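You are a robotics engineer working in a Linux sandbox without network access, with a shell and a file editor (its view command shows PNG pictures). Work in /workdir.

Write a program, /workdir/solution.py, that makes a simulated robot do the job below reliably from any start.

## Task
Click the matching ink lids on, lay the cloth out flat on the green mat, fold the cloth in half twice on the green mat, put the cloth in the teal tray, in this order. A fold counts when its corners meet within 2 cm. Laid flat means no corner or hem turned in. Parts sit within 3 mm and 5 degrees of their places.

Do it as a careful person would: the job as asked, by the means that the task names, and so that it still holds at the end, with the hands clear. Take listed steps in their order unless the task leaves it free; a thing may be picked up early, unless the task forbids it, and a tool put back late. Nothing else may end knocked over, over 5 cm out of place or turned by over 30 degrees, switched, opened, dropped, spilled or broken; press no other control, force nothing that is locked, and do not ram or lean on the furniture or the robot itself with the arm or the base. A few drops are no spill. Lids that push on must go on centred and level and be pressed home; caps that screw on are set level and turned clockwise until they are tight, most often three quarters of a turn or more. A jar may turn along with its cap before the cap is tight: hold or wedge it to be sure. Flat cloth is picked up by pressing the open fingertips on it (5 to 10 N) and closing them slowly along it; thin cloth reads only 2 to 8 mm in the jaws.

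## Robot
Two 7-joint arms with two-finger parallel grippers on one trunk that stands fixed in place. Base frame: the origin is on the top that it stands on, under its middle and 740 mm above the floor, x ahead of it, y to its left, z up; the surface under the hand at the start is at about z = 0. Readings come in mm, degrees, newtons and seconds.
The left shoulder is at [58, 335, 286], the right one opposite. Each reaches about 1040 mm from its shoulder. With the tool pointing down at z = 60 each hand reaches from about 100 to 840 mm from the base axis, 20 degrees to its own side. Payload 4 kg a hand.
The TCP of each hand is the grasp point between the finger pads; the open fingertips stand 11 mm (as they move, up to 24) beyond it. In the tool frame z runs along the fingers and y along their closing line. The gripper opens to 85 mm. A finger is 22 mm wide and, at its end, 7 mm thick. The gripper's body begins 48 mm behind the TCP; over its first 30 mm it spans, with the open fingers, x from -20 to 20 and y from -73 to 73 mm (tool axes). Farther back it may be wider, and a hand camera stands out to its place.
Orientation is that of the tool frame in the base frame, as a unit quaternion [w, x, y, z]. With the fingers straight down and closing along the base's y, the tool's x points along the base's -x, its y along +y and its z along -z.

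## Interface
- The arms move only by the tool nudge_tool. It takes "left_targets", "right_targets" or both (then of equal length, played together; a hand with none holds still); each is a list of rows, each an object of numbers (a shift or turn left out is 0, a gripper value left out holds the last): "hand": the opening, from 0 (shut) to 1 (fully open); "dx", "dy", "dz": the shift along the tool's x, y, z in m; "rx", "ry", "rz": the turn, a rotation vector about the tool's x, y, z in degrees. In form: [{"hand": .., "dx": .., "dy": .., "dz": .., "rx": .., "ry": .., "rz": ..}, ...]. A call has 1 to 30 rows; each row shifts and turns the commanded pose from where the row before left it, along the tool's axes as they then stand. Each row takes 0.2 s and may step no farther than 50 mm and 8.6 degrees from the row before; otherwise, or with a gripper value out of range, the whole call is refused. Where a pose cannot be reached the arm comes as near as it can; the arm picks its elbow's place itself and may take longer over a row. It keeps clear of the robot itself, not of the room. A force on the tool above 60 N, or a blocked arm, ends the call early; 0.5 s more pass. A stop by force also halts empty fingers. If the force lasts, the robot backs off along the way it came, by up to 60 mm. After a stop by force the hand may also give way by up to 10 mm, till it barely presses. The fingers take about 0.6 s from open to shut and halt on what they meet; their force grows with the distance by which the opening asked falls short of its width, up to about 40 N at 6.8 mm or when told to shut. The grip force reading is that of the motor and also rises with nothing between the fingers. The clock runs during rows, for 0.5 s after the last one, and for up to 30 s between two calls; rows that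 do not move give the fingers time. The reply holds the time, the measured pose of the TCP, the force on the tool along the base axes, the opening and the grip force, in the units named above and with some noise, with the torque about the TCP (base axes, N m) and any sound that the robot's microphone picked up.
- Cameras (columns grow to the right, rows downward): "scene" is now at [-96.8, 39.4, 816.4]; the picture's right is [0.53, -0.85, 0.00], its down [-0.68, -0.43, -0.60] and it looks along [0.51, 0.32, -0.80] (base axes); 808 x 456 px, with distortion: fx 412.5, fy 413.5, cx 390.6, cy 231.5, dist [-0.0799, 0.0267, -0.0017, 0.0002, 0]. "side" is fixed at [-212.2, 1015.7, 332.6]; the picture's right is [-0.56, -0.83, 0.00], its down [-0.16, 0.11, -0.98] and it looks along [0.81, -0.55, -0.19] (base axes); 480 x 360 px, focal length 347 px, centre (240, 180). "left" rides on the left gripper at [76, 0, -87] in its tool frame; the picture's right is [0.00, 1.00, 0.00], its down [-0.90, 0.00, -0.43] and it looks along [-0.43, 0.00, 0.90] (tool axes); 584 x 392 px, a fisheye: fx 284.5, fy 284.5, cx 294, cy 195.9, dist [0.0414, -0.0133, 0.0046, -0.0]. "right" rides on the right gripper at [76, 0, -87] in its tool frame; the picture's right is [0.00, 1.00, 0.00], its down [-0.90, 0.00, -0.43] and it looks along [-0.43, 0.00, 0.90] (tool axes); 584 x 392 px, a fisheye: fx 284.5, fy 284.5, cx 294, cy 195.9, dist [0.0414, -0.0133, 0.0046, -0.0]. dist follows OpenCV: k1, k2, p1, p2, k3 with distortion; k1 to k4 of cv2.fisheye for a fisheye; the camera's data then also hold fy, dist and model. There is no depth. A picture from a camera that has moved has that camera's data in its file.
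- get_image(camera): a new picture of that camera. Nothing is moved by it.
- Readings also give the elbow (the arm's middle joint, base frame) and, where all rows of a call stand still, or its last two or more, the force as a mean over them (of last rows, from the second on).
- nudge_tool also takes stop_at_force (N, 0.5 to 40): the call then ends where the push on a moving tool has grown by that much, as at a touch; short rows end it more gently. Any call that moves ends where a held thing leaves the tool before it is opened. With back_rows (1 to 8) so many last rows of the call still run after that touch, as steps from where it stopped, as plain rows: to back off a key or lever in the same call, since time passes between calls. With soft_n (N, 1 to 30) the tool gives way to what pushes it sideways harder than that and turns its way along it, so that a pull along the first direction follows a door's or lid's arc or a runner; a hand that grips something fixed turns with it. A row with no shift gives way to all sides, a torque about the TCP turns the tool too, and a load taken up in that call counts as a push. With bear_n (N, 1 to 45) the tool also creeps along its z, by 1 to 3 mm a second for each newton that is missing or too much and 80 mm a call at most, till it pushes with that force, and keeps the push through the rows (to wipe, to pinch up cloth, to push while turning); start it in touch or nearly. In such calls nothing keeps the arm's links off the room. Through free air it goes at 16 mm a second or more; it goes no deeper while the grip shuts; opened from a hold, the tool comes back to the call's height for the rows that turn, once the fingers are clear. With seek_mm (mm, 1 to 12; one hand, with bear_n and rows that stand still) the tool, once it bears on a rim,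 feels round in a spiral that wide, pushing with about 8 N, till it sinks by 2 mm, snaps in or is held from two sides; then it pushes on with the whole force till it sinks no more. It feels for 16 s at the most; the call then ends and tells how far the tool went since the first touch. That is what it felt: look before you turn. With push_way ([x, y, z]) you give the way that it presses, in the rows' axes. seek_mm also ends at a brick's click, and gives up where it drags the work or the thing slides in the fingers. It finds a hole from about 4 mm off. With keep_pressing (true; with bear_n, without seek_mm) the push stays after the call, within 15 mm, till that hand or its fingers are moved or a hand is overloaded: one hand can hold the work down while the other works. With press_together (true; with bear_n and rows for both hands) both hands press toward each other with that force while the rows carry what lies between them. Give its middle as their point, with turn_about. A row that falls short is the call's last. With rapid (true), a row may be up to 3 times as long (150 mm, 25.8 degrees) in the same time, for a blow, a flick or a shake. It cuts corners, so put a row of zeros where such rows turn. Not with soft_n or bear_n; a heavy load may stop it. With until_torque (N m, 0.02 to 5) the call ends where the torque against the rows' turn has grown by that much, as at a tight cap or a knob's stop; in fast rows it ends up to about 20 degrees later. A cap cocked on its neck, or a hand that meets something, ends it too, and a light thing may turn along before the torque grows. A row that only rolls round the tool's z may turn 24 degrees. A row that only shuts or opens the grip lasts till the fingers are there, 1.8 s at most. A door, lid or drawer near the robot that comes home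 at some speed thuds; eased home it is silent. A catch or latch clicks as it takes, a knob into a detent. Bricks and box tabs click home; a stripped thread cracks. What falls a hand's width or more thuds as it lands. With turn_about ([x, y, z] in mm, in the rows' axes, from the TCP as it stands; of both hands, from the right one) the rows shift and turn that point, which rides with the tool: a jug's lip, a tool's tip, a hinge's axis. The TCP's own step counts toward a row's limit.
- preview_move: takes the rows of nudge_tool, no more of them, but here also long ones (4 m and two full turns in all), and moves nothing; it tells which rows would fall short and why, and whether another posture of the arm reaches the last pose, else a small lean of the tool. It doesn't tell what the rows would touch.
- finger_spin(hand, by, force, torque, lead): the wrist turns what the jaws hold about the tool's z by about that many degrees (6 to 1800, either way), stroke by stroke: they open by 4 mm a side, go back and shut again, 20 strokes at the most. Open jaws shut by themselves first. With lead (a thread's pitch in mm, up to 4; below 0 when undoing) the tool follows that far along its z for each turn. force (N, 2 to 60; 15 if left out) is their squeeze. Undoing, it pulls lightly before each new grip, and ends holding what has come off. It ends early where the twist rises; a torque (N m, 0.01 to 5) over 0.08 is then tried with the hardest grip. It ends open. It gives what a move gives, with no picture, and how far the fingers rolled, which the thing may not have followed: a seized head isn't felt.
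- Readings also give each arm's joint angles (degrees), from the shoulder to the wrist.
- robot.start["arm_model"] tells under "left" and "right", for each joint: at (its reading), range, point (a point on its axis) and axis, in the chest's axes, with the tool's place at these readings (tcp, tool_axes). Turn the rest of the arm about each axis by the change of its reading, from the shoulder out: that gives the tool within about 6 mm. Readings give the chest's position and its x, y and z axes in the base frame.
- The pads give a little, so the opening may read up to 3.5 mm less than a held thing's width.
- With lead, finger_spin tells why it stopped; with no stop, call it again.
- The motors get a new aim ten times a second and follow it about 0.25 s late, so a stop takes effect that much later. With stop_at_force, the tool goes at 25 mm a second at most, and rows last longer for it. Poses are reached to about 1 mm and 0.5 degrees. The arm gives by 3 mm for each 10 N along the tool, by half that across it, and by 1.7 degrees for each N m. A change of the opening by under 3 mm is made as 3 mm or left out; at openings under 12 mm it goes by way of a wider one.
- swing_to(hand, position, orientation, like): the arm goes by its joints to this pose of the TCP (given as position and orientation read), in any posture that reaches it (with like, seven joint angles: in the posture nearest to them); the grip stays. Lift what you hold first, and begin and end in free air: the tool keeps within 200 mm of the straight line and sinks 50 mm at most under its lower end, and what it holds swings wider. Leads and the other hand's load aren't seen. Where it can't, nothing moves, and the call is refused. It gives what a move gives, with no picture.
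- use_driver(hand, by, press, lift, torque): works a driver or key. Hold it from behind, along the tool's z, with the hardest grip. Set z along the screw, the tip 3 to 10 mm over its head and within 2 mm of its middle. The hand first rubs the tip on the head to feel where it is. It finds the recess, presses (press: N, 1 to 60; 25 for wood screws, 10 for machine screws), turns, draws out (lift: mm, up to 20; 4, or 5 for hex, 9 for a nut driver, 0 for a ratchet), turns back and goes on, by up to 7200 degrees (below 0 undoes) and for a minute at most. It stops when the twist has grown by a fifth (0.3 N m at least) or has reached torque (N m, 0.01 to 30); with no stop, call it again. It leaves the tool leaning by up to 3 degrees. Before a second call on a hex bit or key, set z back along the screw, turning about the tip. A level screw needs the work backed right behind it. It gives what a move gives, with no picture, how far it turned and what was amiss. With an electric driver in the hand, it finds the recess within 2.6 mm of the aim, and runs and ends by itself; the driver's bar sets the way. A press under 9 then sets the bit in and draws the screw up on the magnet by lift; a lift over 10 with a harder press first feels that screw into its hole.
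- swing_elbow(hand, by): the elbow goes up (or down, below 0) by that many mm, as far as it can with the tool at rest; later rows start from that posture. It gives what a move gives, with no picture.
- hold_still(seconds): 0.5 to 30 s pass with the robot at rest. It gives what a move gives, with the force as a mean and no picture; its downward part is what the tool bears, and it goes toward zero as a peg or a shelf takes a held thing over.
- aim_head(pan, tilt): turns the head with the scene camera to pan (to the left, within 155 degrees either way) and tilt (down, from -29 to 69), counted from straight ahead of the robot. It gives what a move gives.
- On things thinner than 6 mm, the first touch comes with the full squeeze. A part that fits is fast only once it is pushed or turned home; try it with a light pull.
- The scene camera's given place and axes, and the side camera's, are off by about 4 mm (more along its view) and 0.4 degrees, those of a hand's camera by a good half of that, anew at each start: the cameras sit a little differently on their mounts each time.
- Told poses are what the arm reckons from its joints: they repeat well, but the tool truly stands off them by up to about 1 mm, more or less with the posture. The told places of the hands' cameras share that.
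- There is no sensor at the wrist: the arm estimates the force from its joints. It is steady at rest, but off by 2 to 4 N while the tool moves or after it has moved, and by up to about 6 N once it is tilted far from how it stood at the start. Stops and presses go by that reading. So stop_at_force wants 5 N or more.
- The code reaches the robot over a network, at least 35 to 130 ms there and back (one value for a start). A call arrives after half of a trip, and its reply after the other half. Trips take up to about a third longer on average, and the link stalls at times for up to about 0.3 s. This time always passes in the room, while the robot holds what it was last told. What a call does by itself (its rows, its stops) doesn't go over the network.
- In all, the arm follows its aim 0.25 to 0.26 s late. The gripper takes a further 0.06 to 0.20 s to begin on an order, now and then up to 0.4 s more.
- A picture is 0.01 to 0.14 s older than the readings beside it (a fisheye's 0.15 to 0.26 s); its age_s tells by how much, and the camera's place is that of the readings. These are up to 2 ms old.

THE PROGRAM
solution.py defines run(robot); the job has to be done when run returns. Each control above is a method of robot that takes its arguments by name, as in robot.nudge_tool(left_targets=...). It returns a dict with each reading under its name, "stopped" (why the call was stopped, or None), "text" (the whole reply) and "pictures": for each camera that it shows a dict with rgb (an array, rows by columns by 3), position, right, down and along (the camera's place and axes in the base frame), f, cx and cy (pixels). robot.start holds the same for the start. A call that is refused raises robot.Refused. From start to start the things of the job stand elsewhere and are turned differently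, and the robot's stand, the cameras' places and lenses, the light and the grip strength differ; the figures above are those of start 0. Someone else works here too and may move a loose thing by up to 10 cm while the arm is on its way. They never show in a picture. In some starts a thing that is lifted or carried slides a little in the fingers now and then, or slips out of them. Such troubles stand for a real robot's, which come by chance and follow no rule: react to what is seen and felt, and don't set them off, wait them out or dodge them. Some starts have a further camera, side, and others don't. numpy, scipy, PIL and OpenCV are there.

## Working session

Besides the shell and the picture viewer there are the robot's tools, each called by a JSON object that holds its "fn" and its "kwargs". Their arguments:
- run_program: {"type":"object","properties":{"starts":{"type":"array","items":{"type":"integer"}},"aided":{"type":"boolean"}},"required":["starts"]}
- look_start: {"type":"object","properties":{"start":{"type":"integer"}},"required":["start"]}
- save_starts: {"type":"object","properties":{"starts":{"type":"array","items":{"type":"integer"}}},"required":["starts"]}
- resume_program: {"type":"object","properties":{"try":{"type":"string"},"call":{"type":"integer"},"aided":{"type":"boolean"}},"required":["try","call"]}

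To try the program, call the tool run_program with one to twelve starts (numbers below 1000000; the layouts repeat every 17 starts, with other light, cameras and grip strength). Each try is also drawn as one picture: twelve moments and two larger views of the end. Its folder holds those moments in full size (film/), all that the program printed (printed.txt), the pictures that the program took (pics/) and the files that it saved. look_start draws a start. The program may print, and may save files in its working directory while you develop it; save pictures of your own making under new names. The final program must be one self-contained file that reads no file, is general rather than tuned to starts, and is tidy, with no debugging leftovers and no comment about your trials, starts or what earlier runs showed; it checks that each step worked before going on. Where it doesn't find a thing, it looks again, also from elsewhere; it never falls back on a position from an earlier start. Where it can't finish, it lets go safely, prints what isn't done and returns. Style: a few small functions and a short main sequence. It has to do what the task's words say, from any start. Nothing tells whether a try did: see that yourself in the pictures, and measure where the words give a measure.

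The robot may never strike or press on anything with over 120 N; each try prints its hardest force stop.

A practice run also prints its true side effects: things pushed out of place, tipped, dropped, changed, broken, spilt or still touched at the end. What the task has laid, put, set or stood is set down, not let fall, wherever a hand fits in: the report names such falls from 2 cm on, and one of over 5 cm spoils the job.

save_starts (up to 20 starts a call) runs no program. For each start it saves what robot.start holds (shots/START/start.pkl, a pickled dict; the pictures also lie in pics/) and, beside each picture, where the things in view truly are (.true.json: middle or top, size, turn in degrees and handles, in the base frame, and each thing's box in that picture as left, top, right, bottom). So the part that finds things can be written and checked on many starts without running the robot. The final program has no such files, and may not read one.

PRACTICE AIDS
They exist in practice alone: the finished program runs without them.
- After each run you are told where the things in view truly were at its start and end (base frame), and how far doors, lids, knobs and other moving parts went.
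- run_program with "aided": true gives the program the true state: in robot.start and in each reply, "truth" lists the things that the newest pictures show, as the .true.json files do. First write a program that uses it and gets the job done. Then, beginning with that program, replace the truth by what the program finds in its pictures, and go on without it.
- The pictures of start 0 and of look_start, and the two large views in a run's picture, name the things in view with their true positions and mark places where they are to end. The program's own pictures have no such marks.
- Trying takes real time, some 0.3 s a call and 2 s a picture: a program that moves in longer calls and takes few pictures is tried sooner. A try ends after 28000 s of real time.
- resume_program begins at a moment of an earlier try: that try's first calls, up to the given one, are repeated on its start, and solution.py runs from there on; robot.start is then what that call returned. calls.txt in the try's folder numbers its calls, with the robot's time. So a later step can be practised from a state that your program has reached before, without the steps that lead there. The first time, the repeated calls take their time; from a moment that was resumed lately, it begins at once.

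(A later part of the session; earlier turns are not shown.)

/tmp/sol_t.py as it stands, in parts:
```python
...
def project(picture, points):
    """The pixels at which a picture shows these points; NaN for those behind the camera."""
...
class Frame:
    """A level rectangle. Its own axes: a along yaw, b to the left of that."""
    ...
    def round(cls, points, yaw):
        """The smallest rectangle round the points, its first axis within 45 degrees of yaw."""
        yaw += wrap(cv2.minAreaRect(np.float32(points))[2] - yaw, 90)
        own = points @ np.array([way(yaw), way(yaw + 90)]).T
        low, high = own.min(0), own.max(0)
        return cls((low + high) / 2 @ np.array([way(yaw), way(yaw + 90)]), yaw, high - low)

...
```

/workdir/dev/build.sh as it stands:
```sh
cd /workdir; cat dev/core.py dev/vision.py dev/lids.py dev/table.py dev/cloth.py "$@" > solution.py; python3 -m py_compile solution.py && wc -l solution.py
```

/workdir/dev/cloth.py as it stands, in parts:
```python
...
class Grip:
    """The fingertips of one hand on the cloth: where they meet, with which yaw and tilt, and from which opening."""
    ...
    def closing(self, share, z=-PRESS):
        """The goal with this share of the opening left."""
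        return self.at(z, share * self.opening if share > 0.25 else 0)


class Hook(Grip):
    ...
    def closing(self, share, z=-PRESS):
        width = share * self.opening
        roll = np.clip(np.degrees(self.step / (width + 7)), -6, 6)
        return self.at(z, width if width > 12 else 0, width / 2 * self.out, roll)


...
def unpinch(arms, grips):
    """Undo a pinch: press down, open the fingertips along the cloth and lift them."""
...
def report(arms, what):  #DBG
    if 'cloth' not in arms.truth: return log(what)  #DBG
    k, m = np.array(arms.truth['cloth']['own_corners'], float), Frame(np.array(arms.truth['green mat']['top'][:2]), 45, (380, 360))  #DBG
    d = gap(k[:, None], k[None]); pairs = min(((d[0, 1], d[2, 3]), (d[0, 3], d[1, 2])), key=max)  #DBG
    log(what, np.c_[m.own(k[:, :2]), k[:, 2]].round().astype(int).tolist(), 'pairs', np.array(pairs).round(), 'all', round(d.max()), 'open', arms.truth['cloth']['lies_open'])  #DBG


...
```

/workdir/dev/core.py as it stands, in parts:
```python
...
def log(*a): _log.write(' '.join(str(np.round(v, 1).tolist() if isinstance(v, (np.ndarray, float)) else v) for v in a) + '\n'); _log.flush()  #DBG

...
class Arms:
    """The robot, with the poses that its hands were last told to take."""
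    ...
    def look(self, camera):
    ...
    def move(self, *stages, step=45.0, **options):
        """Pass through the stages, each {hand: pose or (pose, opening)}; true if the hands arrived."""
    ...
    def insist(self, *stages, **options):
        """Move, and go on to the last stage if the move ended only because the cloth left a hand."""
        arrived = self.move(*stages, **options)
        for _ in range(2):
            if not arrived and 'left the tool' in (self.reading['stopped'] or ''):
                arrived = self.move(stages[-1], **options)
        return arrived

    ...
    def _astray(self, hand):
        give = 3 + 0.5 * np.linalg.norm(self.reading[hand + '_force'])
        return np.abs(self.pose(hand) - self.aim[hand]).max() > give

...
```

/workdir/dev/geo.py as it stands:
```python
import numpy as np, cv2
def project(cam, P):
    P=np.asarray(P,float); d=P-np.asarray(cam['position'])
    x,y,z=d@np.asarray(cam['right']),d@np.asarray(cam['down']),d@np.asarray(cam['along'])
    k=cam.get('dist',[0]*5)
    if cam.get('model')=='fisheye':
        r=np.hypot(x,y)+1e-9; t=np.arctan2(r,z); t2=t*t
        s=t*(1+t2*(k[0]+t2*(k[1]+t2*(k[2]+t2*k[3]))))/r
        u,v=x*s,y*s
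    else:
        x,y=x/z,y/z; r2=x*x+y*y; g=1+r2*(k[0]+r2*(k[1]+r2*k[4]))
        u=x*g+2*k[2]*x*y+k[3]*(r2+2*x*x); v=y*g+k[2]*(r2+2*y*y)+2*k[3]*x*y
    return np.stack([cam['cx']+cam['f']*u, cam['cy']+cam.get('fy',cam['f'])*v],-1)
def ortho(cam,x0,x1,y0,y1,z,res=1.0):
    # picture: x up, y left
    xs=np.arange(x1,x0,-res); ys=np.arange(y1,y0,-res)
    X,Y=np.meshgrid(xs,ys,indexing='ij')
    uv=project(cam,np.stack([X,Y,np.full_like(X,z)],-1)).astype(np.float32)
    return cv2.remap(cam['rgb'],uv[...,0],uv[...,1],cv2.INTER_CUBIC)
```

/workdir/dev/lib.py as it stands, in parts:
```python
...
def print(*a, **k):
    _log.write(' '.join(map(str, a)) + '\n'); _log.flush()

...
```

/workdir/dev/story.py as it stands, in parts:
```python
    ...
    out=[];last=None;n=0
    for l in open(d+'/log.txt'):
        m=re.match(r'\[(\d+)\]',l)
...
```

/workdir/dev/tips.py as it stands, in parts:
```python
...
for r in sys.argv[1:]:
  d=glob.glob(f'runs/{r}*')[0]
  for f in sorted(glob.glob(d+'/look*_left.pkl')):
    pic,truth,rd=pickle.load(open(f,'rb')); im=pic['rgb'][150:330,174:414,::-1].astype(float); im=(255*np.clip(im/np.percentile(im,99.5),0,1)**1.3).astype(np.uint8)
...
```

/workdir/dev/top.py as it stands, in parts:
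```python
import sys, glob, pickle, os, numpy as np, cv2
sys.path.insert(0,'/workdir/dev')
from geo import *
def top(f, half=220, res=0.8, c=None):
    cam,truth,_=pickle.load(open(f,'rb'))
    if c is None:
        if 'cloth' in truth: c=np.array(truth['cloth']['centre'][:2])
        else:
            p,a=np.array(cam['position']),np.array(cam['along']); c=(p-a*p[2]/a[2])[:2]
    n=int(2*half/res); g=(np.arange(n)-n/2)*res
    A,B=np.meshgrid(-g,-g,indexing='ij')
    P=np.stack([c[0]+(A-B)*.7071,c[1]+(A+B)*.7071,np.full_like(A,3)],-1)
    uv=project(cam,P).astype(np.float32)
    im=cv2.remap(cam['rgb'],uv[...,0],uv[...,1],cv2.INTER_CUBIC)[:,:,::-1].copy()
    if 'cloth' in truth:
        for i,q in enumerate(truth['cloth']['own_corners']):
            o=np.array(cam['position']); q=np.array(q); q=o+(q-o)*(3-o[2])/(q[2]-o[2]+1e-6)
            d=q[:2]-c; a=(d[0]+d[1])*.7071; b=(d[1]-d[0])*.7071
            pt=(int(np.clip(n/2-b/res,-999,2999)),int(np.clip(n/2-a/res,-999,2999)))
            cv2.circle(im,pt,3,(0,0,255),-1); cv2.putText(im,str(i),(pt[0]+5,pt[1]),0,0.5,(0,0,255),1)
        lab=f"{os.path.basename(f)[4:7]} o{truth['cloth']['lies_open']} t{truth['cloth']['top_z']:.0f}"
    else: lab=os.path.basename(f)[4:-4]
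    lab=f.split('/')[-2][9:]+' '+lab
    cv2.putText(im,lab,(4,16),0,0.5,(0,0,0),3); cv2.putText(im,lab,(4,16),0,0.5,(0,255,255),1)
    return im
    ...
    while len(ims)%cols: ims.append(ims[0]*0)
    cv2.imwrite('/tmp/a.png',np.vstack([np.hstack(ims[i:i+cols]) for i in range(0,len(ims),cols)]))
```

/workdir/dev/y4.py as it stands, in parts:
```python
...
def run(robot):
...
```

```bash
cd /workdir; cat > dev/seq.py <<'E'
# python3 dev/seq.py SIZE run... : all looks of resumed runs (close left looks show the fingertips); prints the PEEK/STAGE/GRIP lines
import pickle,cv2,numpy as np,sys,glob,re
sys.path.insert(0,'/workdir/dev'); from geo import project
from top import top
S=int(sys.argv[1]); rows=[]
def crop(f):
    pic,truth,rd=pickle.load(open(f,'rb')); c=truth['cloth']
    if f.endswith(('left.pkl','right.pkl')):
        if pic['position'][2]>300: return cv2.resize(top(f,170,340/S),(S,S))
        im=pic['rgb'][:,:,::-1].copy(); uv=project(pic,np.array(c['own_corners'],float))
        for i,q in enumerate(uv):
            if np.all(np.abs(q)<2000): pt=tuple(q.round().astype(int).tolist()); cv2.circle(im,pt,1,(0,0,255),-1); cv2.putText(im,str(i),(pt[0]+4,pt[1]),0,0.35,(0,0,255),1)
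        im=cv2.resize(im[110:350,174:414] if pic['position'][2]<190 else im[0:392,98:490],(S,S),interpolation=cv2.INTER_CUBIC)
    else:
        uv=project(pic,np.array(c['own_corners']+[c['centre']],float)); m=uv[-1]
        rr=max(np.abs(uv-m).max()*1.3,55); s=S/(2*rr)
        im=cv2.warpAffine(pic['rgb'][:,:,::-1],np.array([[s,0,S/2-s*m[0]],[0,s,S/2-s*m[1]]]),(S,S),flags=cv2.INTER_CUBIC)
        for i,q in enumerate(uv[:4]):
            pt=tuple(((q-m)*s+S/2).astype(int).tolist()); cv2.circle(im,pt,2,(0,0,255),-1); cv2.putText(im,str(i),(pt[0]+4,pt[1]),0,0.45,(0,0,255),1)
    cv2.putText(im,f[5:8]+' '+f.split('look')[1][:-4],(4,14),0,0.45,(0,255,255),1); return im
n=1800//S
for r in sys.argv[2:]:
    d=glob.glob(f'runs/{r}*')[0]
    for l in open(d+'/log.txt'):
        if re.match('PEEK|STAGE|GRIP|FAILED|NOTE',l): print(l.rstrip().replace('np.float64','').replace(', ',','))
        elif 'stopped in' in l or 'leant' in l or 'short' in l: print(l[:8],l[l.index("['") if "['" in l else l.index('["'):][:170])
        elif 'resync' in l: print(l.rstrip())
    ims=[crop(f) for f in sorted(glob.glob(d+'/look*')) if not f.endswith('001_scene.pkl')]
    ims+=[ims[0]*0]*(-len(ims)%n); rows+=[np.hstack(ims[i:i+n]) for i in range(0,len(ims),n)]
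cv2.imwrite('/tmp/a.png',np.vstack(rows))
E
python3 dev/seq.py 300 061
```

```text
STAGE [[109,-154,3],[-159,-153,7],[-165,159,3],[109,163,3]] pairs [268.0,274.0] all 416 open 1.0
   resync right [1.9, -0.4, 9.5, -0.1, 0.6, -0.4]
   resync left [-0.4, -0.8, 10.7, 0.3, 0.1, -0.2]
NOTE [[-0.3,-4.8,9.4],[-3.6,-0.1,14.8]]
GRIP [(9.0,(34.0)),(6.2,(1.0))]
   resync right [0.8, -0.7, -9.5, 0.1, -0.6, 0.4]
   resync left [-0.2, 0.3, -11.6, -0.3, -0.6, 0.3]
PEEK hang [[11,122,12],[-4,-149,39],[-8,-139,10],[5,134,17]] pairs [14.0,31.0] all 284 open 0.1
PEEK down [[-10,127,6],[-26,-148,10],[-18,-144,6],[-11,132,4]] pairs [5.0,9.0] all 281 open 0.5
STAGE STRIP [[-10,126,6],[-26,-148,9],[-18,-144,7],[-11,131,4]] pairs [5.0,9.0] all 279 open 0.5
   resync right [0.3, 1.3, 8.6, -0.2, 0.6, 0.1]
NOTE [[-1.9,-3.4,7.3],[-2.4,-0.1,13.5]]
   resync left [7.2, -2.8, 10.7, -0.4, 1.1, -0.8]
GRIP [(2.0,(31.0)),(5.9,(0.0))]
   resync right [0.2, 0.9, -7.7, 0.2, -0.6, 0.1]
   resync left [-2.2, 3.8, -10.5, 0.5, -0.7, 0.8]
PEEK hang [[13,-66,23],[-26,-93,248],[-18,-92,245],[6,-70,8]] pairs [17.0,8.0] all 243 open 0.1
PEEK lower [[11,-83,3],[-25,85,92],[-18,86,88],[5,-93,3]] pairs [11.0,9.0] all 201 open 0.3
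NOTE shift [22.2,53.0]
PEEK end [[11,-83,3],[-4,-49,17],[4,-48,13],[1,-98,3]] pairs [17.0,9.0] all 51 open 0.2
PEEK open [[13,-89,3],[-4,-71,17],[5,-57,7],[8,-107,3]] pairs [18.0,19.0] all 50 open 0.2
STAGE PACKET [[13,-90,3],[-1,-81,15],[9,-64,9],[9,-108,3]] pairs [19.0,21.0] all 44 open 0.3
```

View /tmp/a.png

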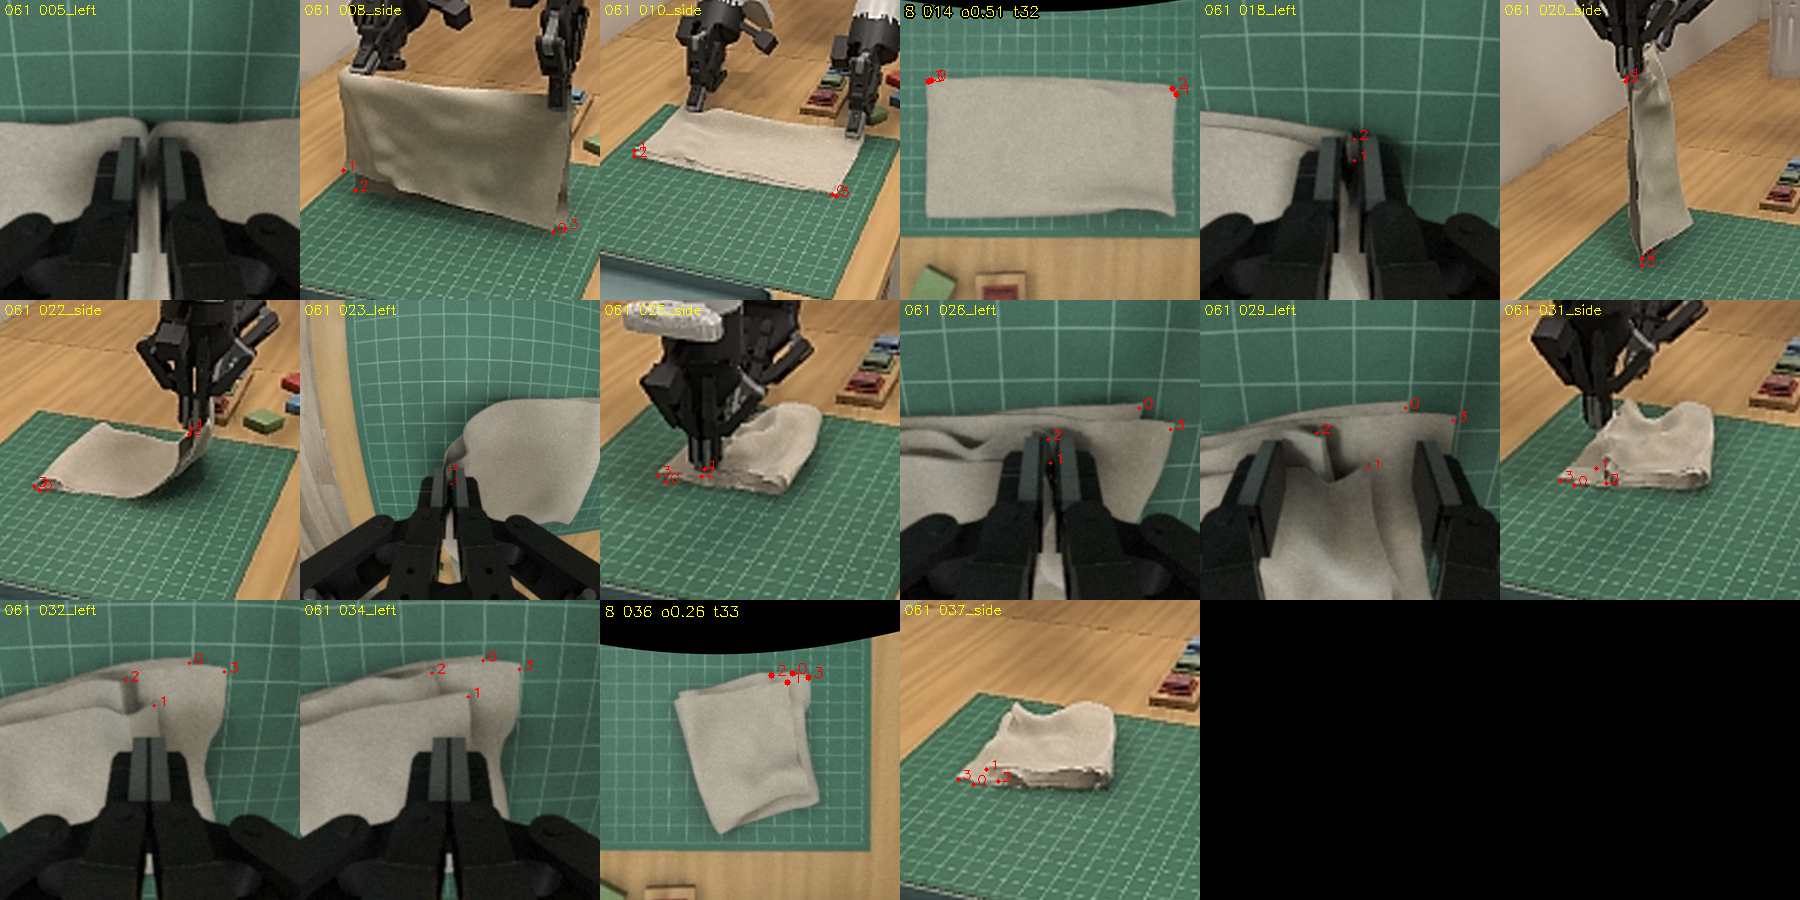

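```bash
cd /workdir; python3 - <<'E'
s=open('/workdir/dev/core.py').read()
s=s.replace("""        give = 3 + 0.5 * np.linalg.norm(self.reading[hand + '_force'])
""","""        give = 3 + 1.5 * max(np.linalg.norm(self.reading[hand + '_force']) - 1, 0)
""")
open('/workdir/dev/core.py','w').write(s)
E
cat > dev/y5.py <<'E'


P = dict(peek=True)
def run(robot):
    arms = Arms(robot); arms.look('scene')
    mat = Frame(np.array(arms.truth['green mat']['top'][:2]), 45, (380, 360))
    report(arms, 'STAGE')
    for b, a, press, opening in ((-5, -30, 8, 50), (80, -26, 20, 50), (-85, -24, 8, 50)):
        g = Grip(L, mat.at(a, b), 45, 0, opening, 4)
        at = lambda share, z=-press: {L: g.closing(share, z)}
        arms.move(at(1, 110), at(1, 50)); arms.move(at(1, 14), at(1), step=25); arms.look(L); log('NOTE', arms.reading['left_force'])
        arms.insist(*map(at, (0.9, 0.8, 0.7, 0.6, 0.5))); arms.look(L)
        arms.insist(*map(at, (0.4, 0.3, 0.2, 0.1, 0))); arms.look(L); log('GRIP', arms.opening(L))
        arms.insist({L: g.at(25)}, step=20); arms.look(L); arms.look('side'); report(arms, 'PEEK')
        unpinch(arms, [g]); arms.look(L); report(arms, 'PEEK')
E
bash dev/build.sh dev/y5.py; sed -n 55,60p runs/061_start8/calls.txt | cut -c1-100
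```

```text
1073 solution.py
55 139.8 s nudge_tool
56 144.3 s nudge_tool
57 144.3 s get_image
58 149.1 s nudge_tool
59 150.2 s nudge_tool
60 152.8 s nudge_tool
```

{"fn": "resume_program", "kwargs": {"try": "061_start8", "call": 57, "aided": true}}

```text
start 8: the program ran to its end; ended at 208 s after 51 calls; force stops 0; side effects: none; picture: runs/062_start8/film.png
truly, at the start (base frame, mm): ink pad block middle [417.0, 302.0, 13.0], turned -133.0 degrees; red ink pad lid middle [298.0, 323.0, 8.0], turned 101.0 degrees; green ink pad lid middle [417.0, 412.0, 8.0], turned 107.0 degrees; blue ink pad lid middle [339.0, 392.0, 8.0], turned -154.0 degrees; cloth middle [592.0, 162.0, 18.0], its own corners [[632.0, 98.0, 1.0], [537.0, 74.0, 1.0], [471.0, 209.0, 1.0], [685.0, 295.0, 20.0]], 32% lying open; green mat top [677.0, 500.0, 2.0], turned -135.0 degrees; cloth tray top [893.0, 745.0, 4.0], turned -135.0 degrees
truly, at the end (base frame, mm): ink pad block middle [417.0, 302.0, 13.0], turned -133.0 degrees; red ink pad lid middle [298.0, 323.0, 8.0], turned 101.0 degrees; green ink pad lid middle [417.0, 412.0, 8.0], turned 107.0 degrees; blue ink pad lid middle [339.0, 392.0, 8.0], turned -154.0 degrees; cloth middle [627.0, 440.0, 6.0], its own corners [[612.0, 589.0, 3.0], [759.0, 415.0, 6.0], [766.0, 389.0, 8.0], [576.0, 586.0, 6.0]], 49% lying open; green mat top [677.0, 500.0, 2.0], turned -135.0 degrees; cloth tray top [893.0, 745.0, 4.0], turned -135.0 degrees; teal tray middle [893.0, 745.0, 13.0], turned -135.0 degrees
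```

```bash
cd /workdir; python3 dev/seq.py 300 062
```

```text
STAGE [[-10,126,6],[-26,-148,9],[-18,-144,7],[-11,131,4]] pairs [5.0,9.0] all 279 open 0.5
NOTE [-4.1,-0.9,16.0]
GRIP 3.9
PEEK [[6,105,4],[-2,-115,8],[-13,-139,6],[-11,131,6]] pairs [31.0,27.0] all 270 open 0.5
[16] t=1 ['stopped in row 3 (left hand): the held thing left the tool; the commanded pose is now the measured one']

   resync left [-1.0, -1.1, -42.2, -0.2, -0.0, 0.3]
PEEK [[6,104,5],[-8,-119,9],[-14,-139,7],[-11,131,6]] pairs [32.0,21.0] all 269 open 0.5
NOTE [-10.6,-5.3,35.7]
GRIP 7.4
PEEK [[2,88,12],[-8,-122,10],[-14,-140,7],[-12,131,9]] pairs [45.0,19.0] all 271 open 0.5
[33] t=1 ['stopped in row 3 (left hand): the held thing left the tool; the commanded pose is now the measured one']

   resync left [-0.2, 0.1, -41.2, -0.3, 0.1, -0.3]
PEEK [[6,110,3],[-8,-122,10],[-15,-139,7],[-11,132,6]] pairs [27.0,19.0] all 271 open 0.5
NOTE [-4.1,0.2,12.7]
GRIP 2.3
PEEK [[17,109,3],[-8,-88,13],[-16,-140,10],[-11,132,6]] pairs [36.0,53.0] all 272 open 0.5
PEEK [[17,109,3],[-2,-118,6],[-16,-141,8],[-11,132,6]] pairs [36.0,27.0] all 274 open 0.5
```

View /tmp/a.png

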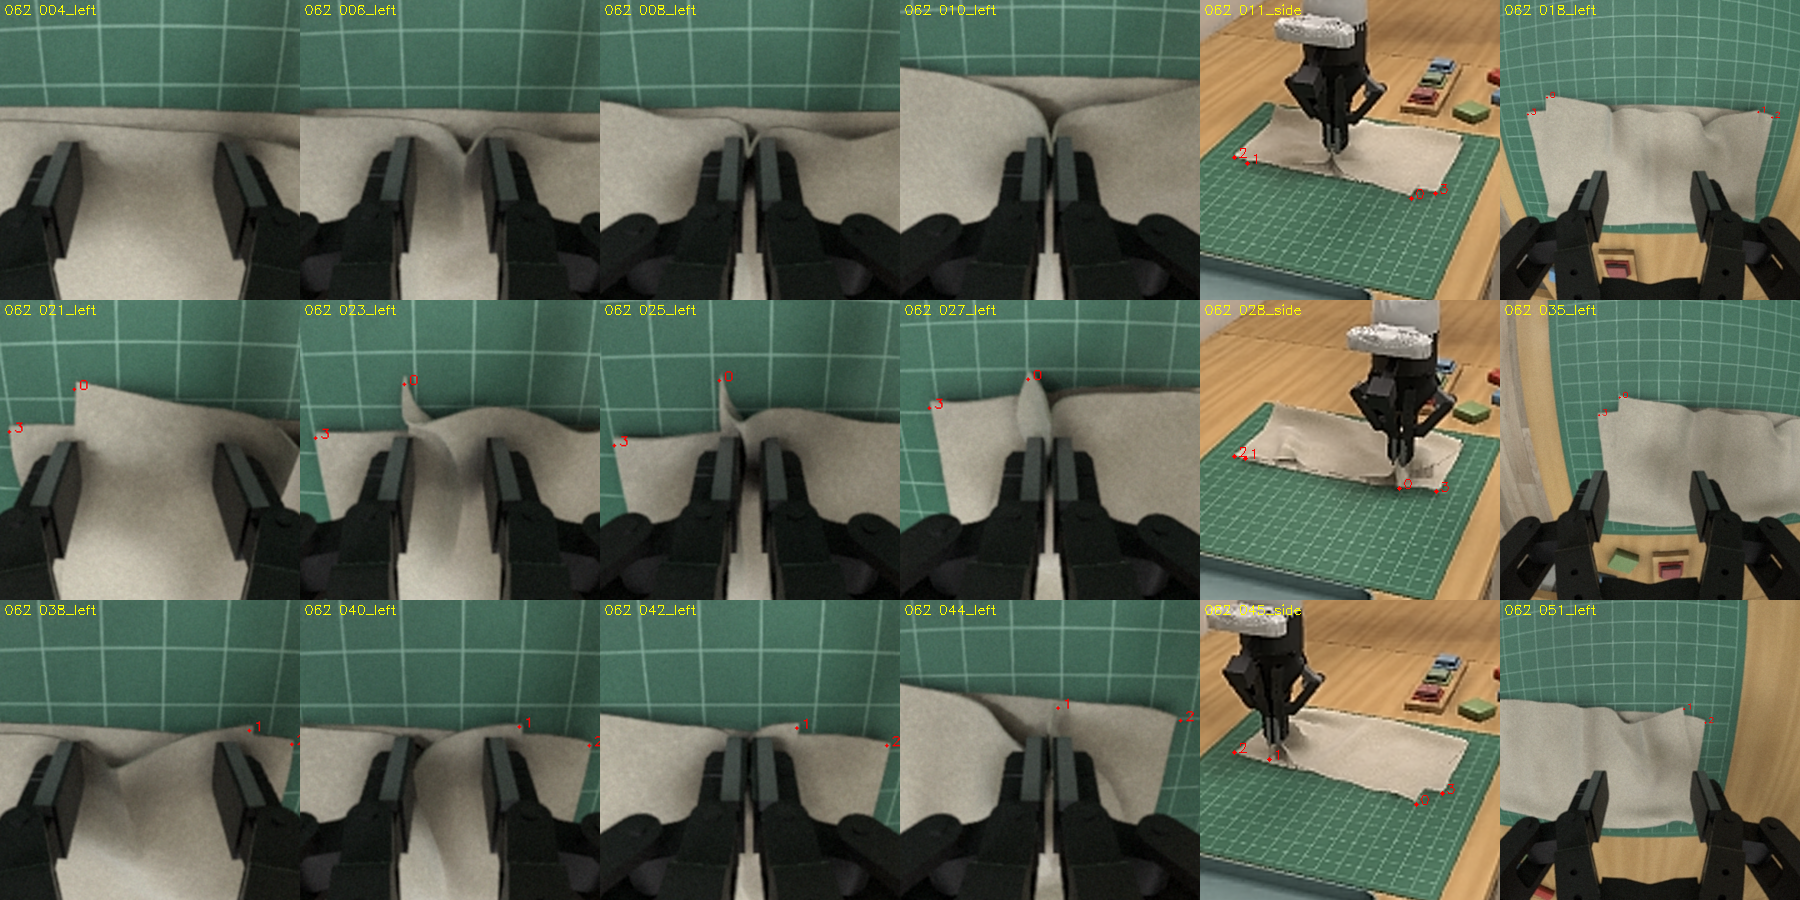

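```bash
cd /workdir; ls; ls dev; wc -l dev/*.py; cat dev/build.sh
```

```text
__pycache__
dev
pics
runs
shots
solution.py
start0
build.sh
cloth.py
cloth_037.py
cloth_038.py
cloth_057.py
colstat.py
core.py
crop.py
e1.py
e2.py
e3.py
e4.py
e5.py
e6.py
e7.py
e8.py
e8b.py
e9.py
fake.py
geo.py
grid.py
hand.py
last.sh
lastlooks.sh
lib.py
lids.py
load.py
m1.py
padgeo.py
seq.py
sheet.py
showmask.py
story.py
table.py
tcal.py
tips.py
tlid.py
tmask.py
top.py
trim.py
ttable.py
vision.py
x0.py
x1.py
x10.py
x11.py
x2.py
x3.py
x4.py
x5.py
x6.py
x7.py
x8.py
x9.py
y1.py
y2.py
y3.py
y4.py
y5.py
zc.py
zoom.py
   436 dev/cloth.py
   273 dev/cloth_037.py
   376 dev/cloth_038.py
   436 dev/cloth_057.py
    28 dev/colstat.py
   205 dev/core.py
    17 dev/crop.py
    19 dev/e1.py
    41 dev/e2.py
    34 dev/e3.py
    43 dev/e4.py
    13 dev/e5.py
    35 dev/e6.py
    37 dev/e7.py
    36 dev/e8.py
    36 dev/e8b.py
    26 dev/e9.py
    31 dev/fake.py
    19 dev/geo.py
    24 dev/grid.py
   141 dev/hand.py
   135 dev/lib.py
   233 dev/lids.py
     4 dev/load.py
    31 dev/m1.py
    22 dev/padgeo.py
    30 dev/seq.py
    19 dev/sheet.py
    22 dev/showmask.py
    19 dev/story.py
    97 dev/table.py
    14 dev/tcal.py
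    10 dev/tips.py
    30 dev/tlid.py
    12 dev/tmask.py
    33 dev/top.py
    11 dev/trim.py
    29 dev/ttable.py
    87 dev/vision.py
    21 dev/x0.py
    39 dev/x1.py
    93 dev/x10.py
   101 dev/x11.py
    49 dev/x2.py
    42 dev/x3.py
    16 dev/x4.py
    54 dev/x5.py
    43 dev/x6.py
    80 dev/x7.py
    80 dev/x8.py
   103 dev/x9.py
    19 dev/y1.py
    15 dev/y2.py
    20 dev/y3.py
    67 dev/y4.py
    15 dev/y5.py
    15 dev/zc.py
    19 dev/zoom.py
  4035 total
cd /workdir; cat dev/core.py dev/vision.py dev/lids.py dev/table.py dev/cloth.py "$@" > solution.py; python3 -m py_compile solution.py && wc -l solution.py
```

```bash
cd /workdir; cat dev/core.py dev/vision.py
```

```text
import pickle  #DBG
import time  #DBG
from itertools import combinations, product

import cv2
import numpy as np
from scipy import ndimage, optimize
from scipy.spatial.transform import Rotation

_log = open('log.txt', 'w')  #DBG
def log(*a): _log.write(' '.join(str(np.round(v, 1).tolist() if isinstance(v, (np.ndarray, float)) else v) for v in a) + '\n'); _log.flush()  #DBG

L, R = 'left', 'right'
SHOULDER = {L: np.array([58., 335., 286.]), R: np.array([58., -335., 286.])}
WRIST_BACK = 310            # from the TCP to the wrist, mm
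UPPER_ARM, FOREARM = 420, 314
REACH = (256, 720)          # usable distance of the wrist from the shoulder, mm
FINGERTIP = 24              # how far the shut fingertips stand beyond the TCP, mm


class Trouble(Exception):
    """A step did not go as it should."""


# ---------------------------------------------------------------- geometry

def unit(v):
    return np.asarray(v, float) / np.linalg.norm(v)


def way(degrees):
    return np.array([np.cos(np.radians(degrees)), np.sin(np.radians(degrees))])


def heading(v):
    return np.degrees(np.arctan2(v[1], v[0]))


def wrap(angle, period=360):
    return (angle + period / 2) % period - period / 2


def gap(a, b):
    return np.linalg.norm(np.subtract(a, b), axis=-1)


def attitude(yaw, tilt, roll=0.0):
    """Fingers down with the camera on the side yaw; tilt leans the fingertips to that side, roll to its left."""
    return Rotation.from_euler('ZYX', [yaw, -tilt, 180 + roll], degrees=True)


def pose(xy, z, yaw, tilt=0.0, roll=0.0, beyond=FINGERTIP):
    """The pose (x, y, z, yaw, tilt, roll) whose point so far beyond the TCP lies at xy, z."""
    tcp = np.array([*xy, z]) - attitude(yaw, tilt, roll).apply([0, 0, beyond])
    return np.array([*tcp, yaw, tilt, roll])


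def wrist(hand, p):
    """Where the wrist is in pose p, seen from the shoulder."""
    return p[:3] - attitude(*p[3:]).apply([0, 0, WRIST_BACK]) - SHOULDER[hand]


def elbow_circle(w):
    """The middle of the circle on which the elbow lies for a wrist at w, and the way to its top."""
    along = (w @ w + UPPER_ARM ** 2 - FOREARM ** 2) / (2 * w @ w) * w
    return along, unit([0, 0, 1] - w[2] * w / (w @ w)) * np.sqrt(max(UPPER_ARM ** 2 - along @ along, 1))


def reaches(hand, p):
    """Whether the arm can take pose p with its elbow up and its wrist not bent too far."""
    w = wrist(hand, p)
    bend = unit(w - sum(elbow_circle(w))) @ attitude(*p[3:]).apply([0, 0, 1])
    return REACH[0] <= np.linalg.norm(w) <= REACH[1] and abs(wrap(p[3] - heading(w))) < 135 and bend > -0.2


def unwound(hand, p):
    """The same pose, its yaw counted so that the last joint stays within its range."""
    outward = heading(wrist(hand, p))
    return np.array([*p[:3], outward + wrap(p[3] - outward), *p[4:]])


def kept_in_reach(hand, p):
    """Pose p, shifted level towards or away from the shoulder if the arm can't get there."""
    w = wrist(hand, p)
    span = np.clip(np.linalg.norm(w), REACH[0] - 2, REACH[1] + 6)
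    level = unit(w[:2]) * np.sqrt(max(span ** 2 - w[2] ** 2, 1))
    return p + np.r_[level - w[:2], 0, 0, 0, 0]


def row(a, b, opening):
    """The row of nudge_tool that leads from pose a to pose b."""
    back = attitude(*a[3:]).inv()
    values = [*back.apply((b - a)[:3]) / 1000, *(back * attitude(*b[3:])).as_rotvec(degrees=True)]
    step = dict(zip(('dx', 'dy', 'dz', 'rx', 'ry', 'rz'), map(float, values)))
    return step if opening is None else {**step, 'hand': float(opening) / 85}


# ---------------------------------------------------------------- the arms

class Arms:
    """The robot, with the poses that its hands were last told to take."""

    def __init__(self, robot):
        self.robot = robot
        self.reading = robot.start
        self.aim = {hand: self.pose(hand) for hand in SHOULDER}
        self.heard = ''
        self.n = 0  #DBG
        self.truth = {t['name']: t for t in robot.start.get('truth', [])}  #DBG
        self.rng = np.random.default_rng(int(abs(robot.start['left_position'][0] * 1000 + robot.start['right_position'][2] * 10 + robot.start['left_position'][1] * 77)))  #DBG

    def pose(self, hand):
        w, x, y, z = self.reading[hand + '_orientation']
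        yaw, pitch, roll = Rotation.from_quat([x, y, z, w]).as_euler('ZYX', degrees=True)
        return unwound(hand, np.array([*self.reading[hand + '_position'], yaw, -pitch, wrap(roll - 180)]))

    def tip(self, hand):
        p = self.pose(hand)
        return p[:3] + attitude(*p[3:]).apply([0, 0, FINGERTIP])

    def opening(self, hand):
        return self.reading[hand + '_grip_width']

    def look(self, camera):
        reply = self.robot.get_image(camera=camera)  #DBG
        self.n += 1  #DBG
        self.truth.update({t['name']: t for t in reply.get('truth', [])})  #DBG
        c = self.truth.get('cloth', {})  #DBG
        log(f'[{self.n}] picture {camera}', c.get('own_corners'), c.get('lies_open'), c.get('top_z'))  #DBG
        pickle.dump((reply['pictures'][camera], self.truth, {k: v for k, v in self.reading.items() if k not in ('pictures', 'truth', 'arm_model')}), open(f'look{self.n:03d}_{camera}.pkl', 'wb'))  #DBG
        return reply['pictures'][camera]  #DBG
        return self.robot.get_image(camera=camera)['pictures'][camera]

    def nudge(self, rows, **options):
        self.reading = self.robot.nudge_tool(**{hand + '_targets': rows[hand] for hand in rows}, **options)
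        self.heard += ''.join(line for line in self.reading['text'].splitlines() if line.startswith('heard'))
        self.n += 1  #DBG
        r = self.reading  #DBG
        log(f"[{self.n}] t={r['time_s']}", *[f"{h[0]} n={len(rows[h])} p={np.round(self.pose(h), 1).tolist()} F={r[h + '_force']} w={r[h + '_grip_width']} gf={r[h + '_finger_force']}" for h in rows], [l[:170] for l in r['text'].split('\n') if not l.startswith(('left_', 'right_', 'left joints', 'right joints', 'time_s', 'chest', 'head'))] or '')  #DBG

    def move(self, *stages, step=45.0, **options):
        """Pass through the stages, each {hand: pose or (pose, opening)}; true if the hands arrived."""
        rows = {hand: [] for hand in stages[0]}
        for stage in stages:
            goals = {hand: goal if isinstance(goal, tuple) else (goal, None) for hand, goal in stage.items()}
            for poses in self._path({hand: unwound(hand, p) for hand, (p, _) in goals.items()}, step):
                for hand, p in poses.items():
                    rows[hand].append(row(self.aim[hand], p, goals[hand][1]))
                    self.aim[hand] = p
        for first in range(0, len(rows[hand]), 30):
            self.nudge({hand: rows[hand][first:first + 30] for hand in rows}, **options)
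            if self.reading['stopped']:
                break
        astray = [hand for hand in rows if self.reading['stopped'] or self._astray(hand)]
        for hand in astray:
            log('   resync', hand, self.pose(hand) - self.aim[hand])  #DBG
            self.aim[hand] = self.pose(hand)
        return not astray

    def go(self, hand, *goals, **options):
        return self.move(*({hand: goal} for goal in goals), **options)

    def halted(self, *stages, **options):
        """Move; true if something stopped the move."""
        self.move(*stages, **options)
        return bool(self.reading['stopped'])

    def insist(self, *stages, **options):
        """Move, and go on to the last stage if the move ended only because the cloth left a hand."""
        arrived = self.move(*stages, **options)
        for _ in range(2):
            if not arrived and 'left the tool' in (self.reading['stopped'] or ''):
                arrived = self.move(stages[-1], **options)
        return arrived

    def ease(self, hand):
        """Take the push off a hand that bears on something, leaving it where it is."""
        push = max(self.reading[hand + '_force'][2] - 3, 0)
        self.aim[hand] = self.pose(hand) - [0, 0, 0.3 * push, 0, 0, 0]
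        self.go(hand, self.pose(hand))
        self.aim[hand] = self.pose(hand)

    def raise_elbows(self):
        """Bring back up an elbow that has swung out sideways, where it could meet the room."""
        for hand in SHOULDER:
            middle, top = elbow_circle(wrist(hand, self.pose(hand)))
            elbow = self.reading[hand + '_elbow'] - SHOULDER[hand] - middle
            if unit(elbow) @ unit(top) < 0.9:
                self.reading = self.robot.swing_elbow(hand=hand, by=float(max(top[2] - elbow[2], 10)))
                self.n += 1  #DBG
                log(f'[{self.n}] ELBOW', hand, elbow, top, self.reading[hand + '_elbow'] - SHOULDER[hand] - middle, self.reading[hand + '_joint angles'], self.reading['text'][-300:].replace('\n', ' '))  #DBG

    def _astray(self, hand):
        give = 3 + 1.5 * max(np.linalg.norm(self.reading[hand + '_force']) - 1, 0)
        return np.abs(self.pose(hand) - self.aim[hand]).max() > give

    def _path(self, goals, step):
        """Evenly spaced poses from the present aims to the goals, none too far from the one before."""
        for count in range(1, 400):
            path = [{hand: kept_in_reach(hand, self.aim[hand] + (goal - self.aim[hand]) * t)
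                     for hand, goal in goals.items()} for t in np.linspace(0, 1, count + 1)[1:]]
            moves = np.diff([[self.aim[hand] for hand in goals]] + [list(p.values()) for p in path], axis=0)
            if np.linalg.norm(moves[..., :3], axis=-1).max() <= step and np.linalg.norm(moves[..., 3:], axis=-1).max() <= 8:
                return path
        raise Trouble('no way to that pose')


# ---------------------------------------------------------------- seeing

HUES = {'red': (-28, 28, 0.28), 'green': (-143, -100, 0.12), 'blue': (115, 185, 0.12),
        'mat': (-178, -143, 0.2), 'wood': (-100, -32, 0.17)}   # from, to, least saturation


def project(picture, points):
    """The pixels at which a picture shows these points; NaN for those behind the camera."""
    rays = np.asarray(points, float) - picture['position']
    x, y, z = (rays @ np.asarray(picture[axis]) for axis in ('right', 'down', 'along'))
    k = list(picture.get('dist', [0] * 5))
    z = np.where(z > 1, z, np.nan)
    if picture.get('model') == 'fisheye':
        r = np.hypot(x, y) + 1e-9
        t = np.arctan2(r, z)
        scale = t * np.polyval([*k[3::-1], 1], t * t) / r
        u, v = x * scale, y * scale
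    else:
        x, y = x / z, y / z
        r2 = np.where(x * x + y * y < 3, x * x + y * y, np.nan)
        scale = np.polyval([k[4], k[1], k[0], 1], r2)
        u = x * scale + 2 * k[2] * x * y + k[3] * (r2 + 2 * x * x)
        v = y * scale + 2 * k[3] * x * y + k[2] * (r2 + 2 * y * y)
    return picture['cx'] + picture['f'] * u, picture['cy'] + picture.get('fy', picture['f']) * v


class View:
    """A picture redrawn as a map of the level plane at height z, round a centre."""

    def __init__(self, picture, centre, half, z, grain=1.0):
        self.eye, self.z, self.grain = np.asarray(picture['position'], float), z, grain
        self.origin = np.asarray(centre[:2], float) - half
        ticks = np.arange(0, 2 * half, grain)
        self.xy = self.origin + np.dstack(np.meshgrid(ticks, ticks))
        u, v = project(picture, np.dstack([self.xy, np.full(self.xy.shape[:2], z)]))
        u, v = (np.nan_to_num(c, nan=-9).astype(np.float32) for c in (u, v))
        rgb = cv2.GaussianBlur(picture['rgb'].astype(np.float32), (0, 0), 0.6)
        self.rgb = cv2.remap(rgb, u, v, cv2.INTER_LINEAR)
        self.seen = (u > 1) & (v > 1) & (u < rgb.shape[1] - 2) & (v < rgb.shape[0] - 2)
        if picture.get('model') == 'fisheye':
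            du, dv = (u - picture['cx']) / picture['f'], (v - picture['cy']) / picture['f']
            self.seen &= (np.hypot(du, dv) < 1.03) & ((dv < 0.11) | ((abs(du) < 0.28) & (dv < 0.5)))
        r, self.light, b = np.moveaxis(np.log(self.rgb + 4), 2, 0)
        self.redness, self.blueness = r - self.light, b - self.light

    def coloured(self, name):
        low, high, least = HUES[name]
        hue = np.degrees(np.arctan2(self.blueness, self.redness))
        return (self.seen & ((hue - low) % 360 < high - low) & (self.rgb.max(2) > 25)
                & (np.hypot(self.redness, self.blueness) > least))

    def disc(self, diameter):
        return cv2.getStructuringElement(cv2.MORPH_ELLIPSE, (int(diameter / self.grain) | 1,) * 2)

    def tidied(self, mask, bridge, least):
        """The mask without gaps under bridge mm and without parts thinner than least mm."""
        mask = cv2.morphologyEx(mask.astype(np.uint8), cv2.MORPH_CLOSE, self.disc(bridge))
        return cv2.morphologyEx(mask, cv2.MORPH_OPEN, self.disc(least)) > 0

    def blobs(self, mask, smallest, largest):
        """The connected parts of a mask whose area in square mm is in the range, large ones first."""
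        labels, count = ndimage.label(mask)
        areas = np.bincount(labels.ravel(), minlength=count + 1) * self.grain ** 2
        return [labels == i for i in np.argsort(-areas) if i and smallest <= areas[i] <= largest]

    def at(self, mask, xy):
        """The values of a map at these places."""
        col, line = np.moveaxis((np.asarray(xy) - self.origin) / self.grain, -1, 0)
        return ndimage.map_coordinates(mask.astype(np.float32), [np.atleast_1d(line), np.atleast_1d(col)], order=1)

    def drawn(self, xy, z):
        """Where the map shows a point that is at height z."""
        return self.eye[:2] + (xy - self.eye[:2]) * (self.eye[2] - self.z) / (self.eye[2] - z)

    def inside(self, points):
        """How far each place of the map lies within the hull of the points, in mm."""
        hull = cv2.convexHull(np.float32(points))[:, 0]
        sides = np.roll(hull, -1, 0) - hull
        inward = sides[:, ::-1] * [-1, 1] / (np.linalg.norm(sides, axis=1, keepdims=True) + 1e-9)
        return (self.xy @ inward.T - (hull * inward).sum(1)).min(2)


def rectangle(centre, yaw, length, width):
    return np.array([centre + a * length / 2 * way(yaw) + b * width / 2 * way(yaw + 90)
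                     for a, b in ((1, 1), (-1, 1), (-1, -1), (1, -1))])
```

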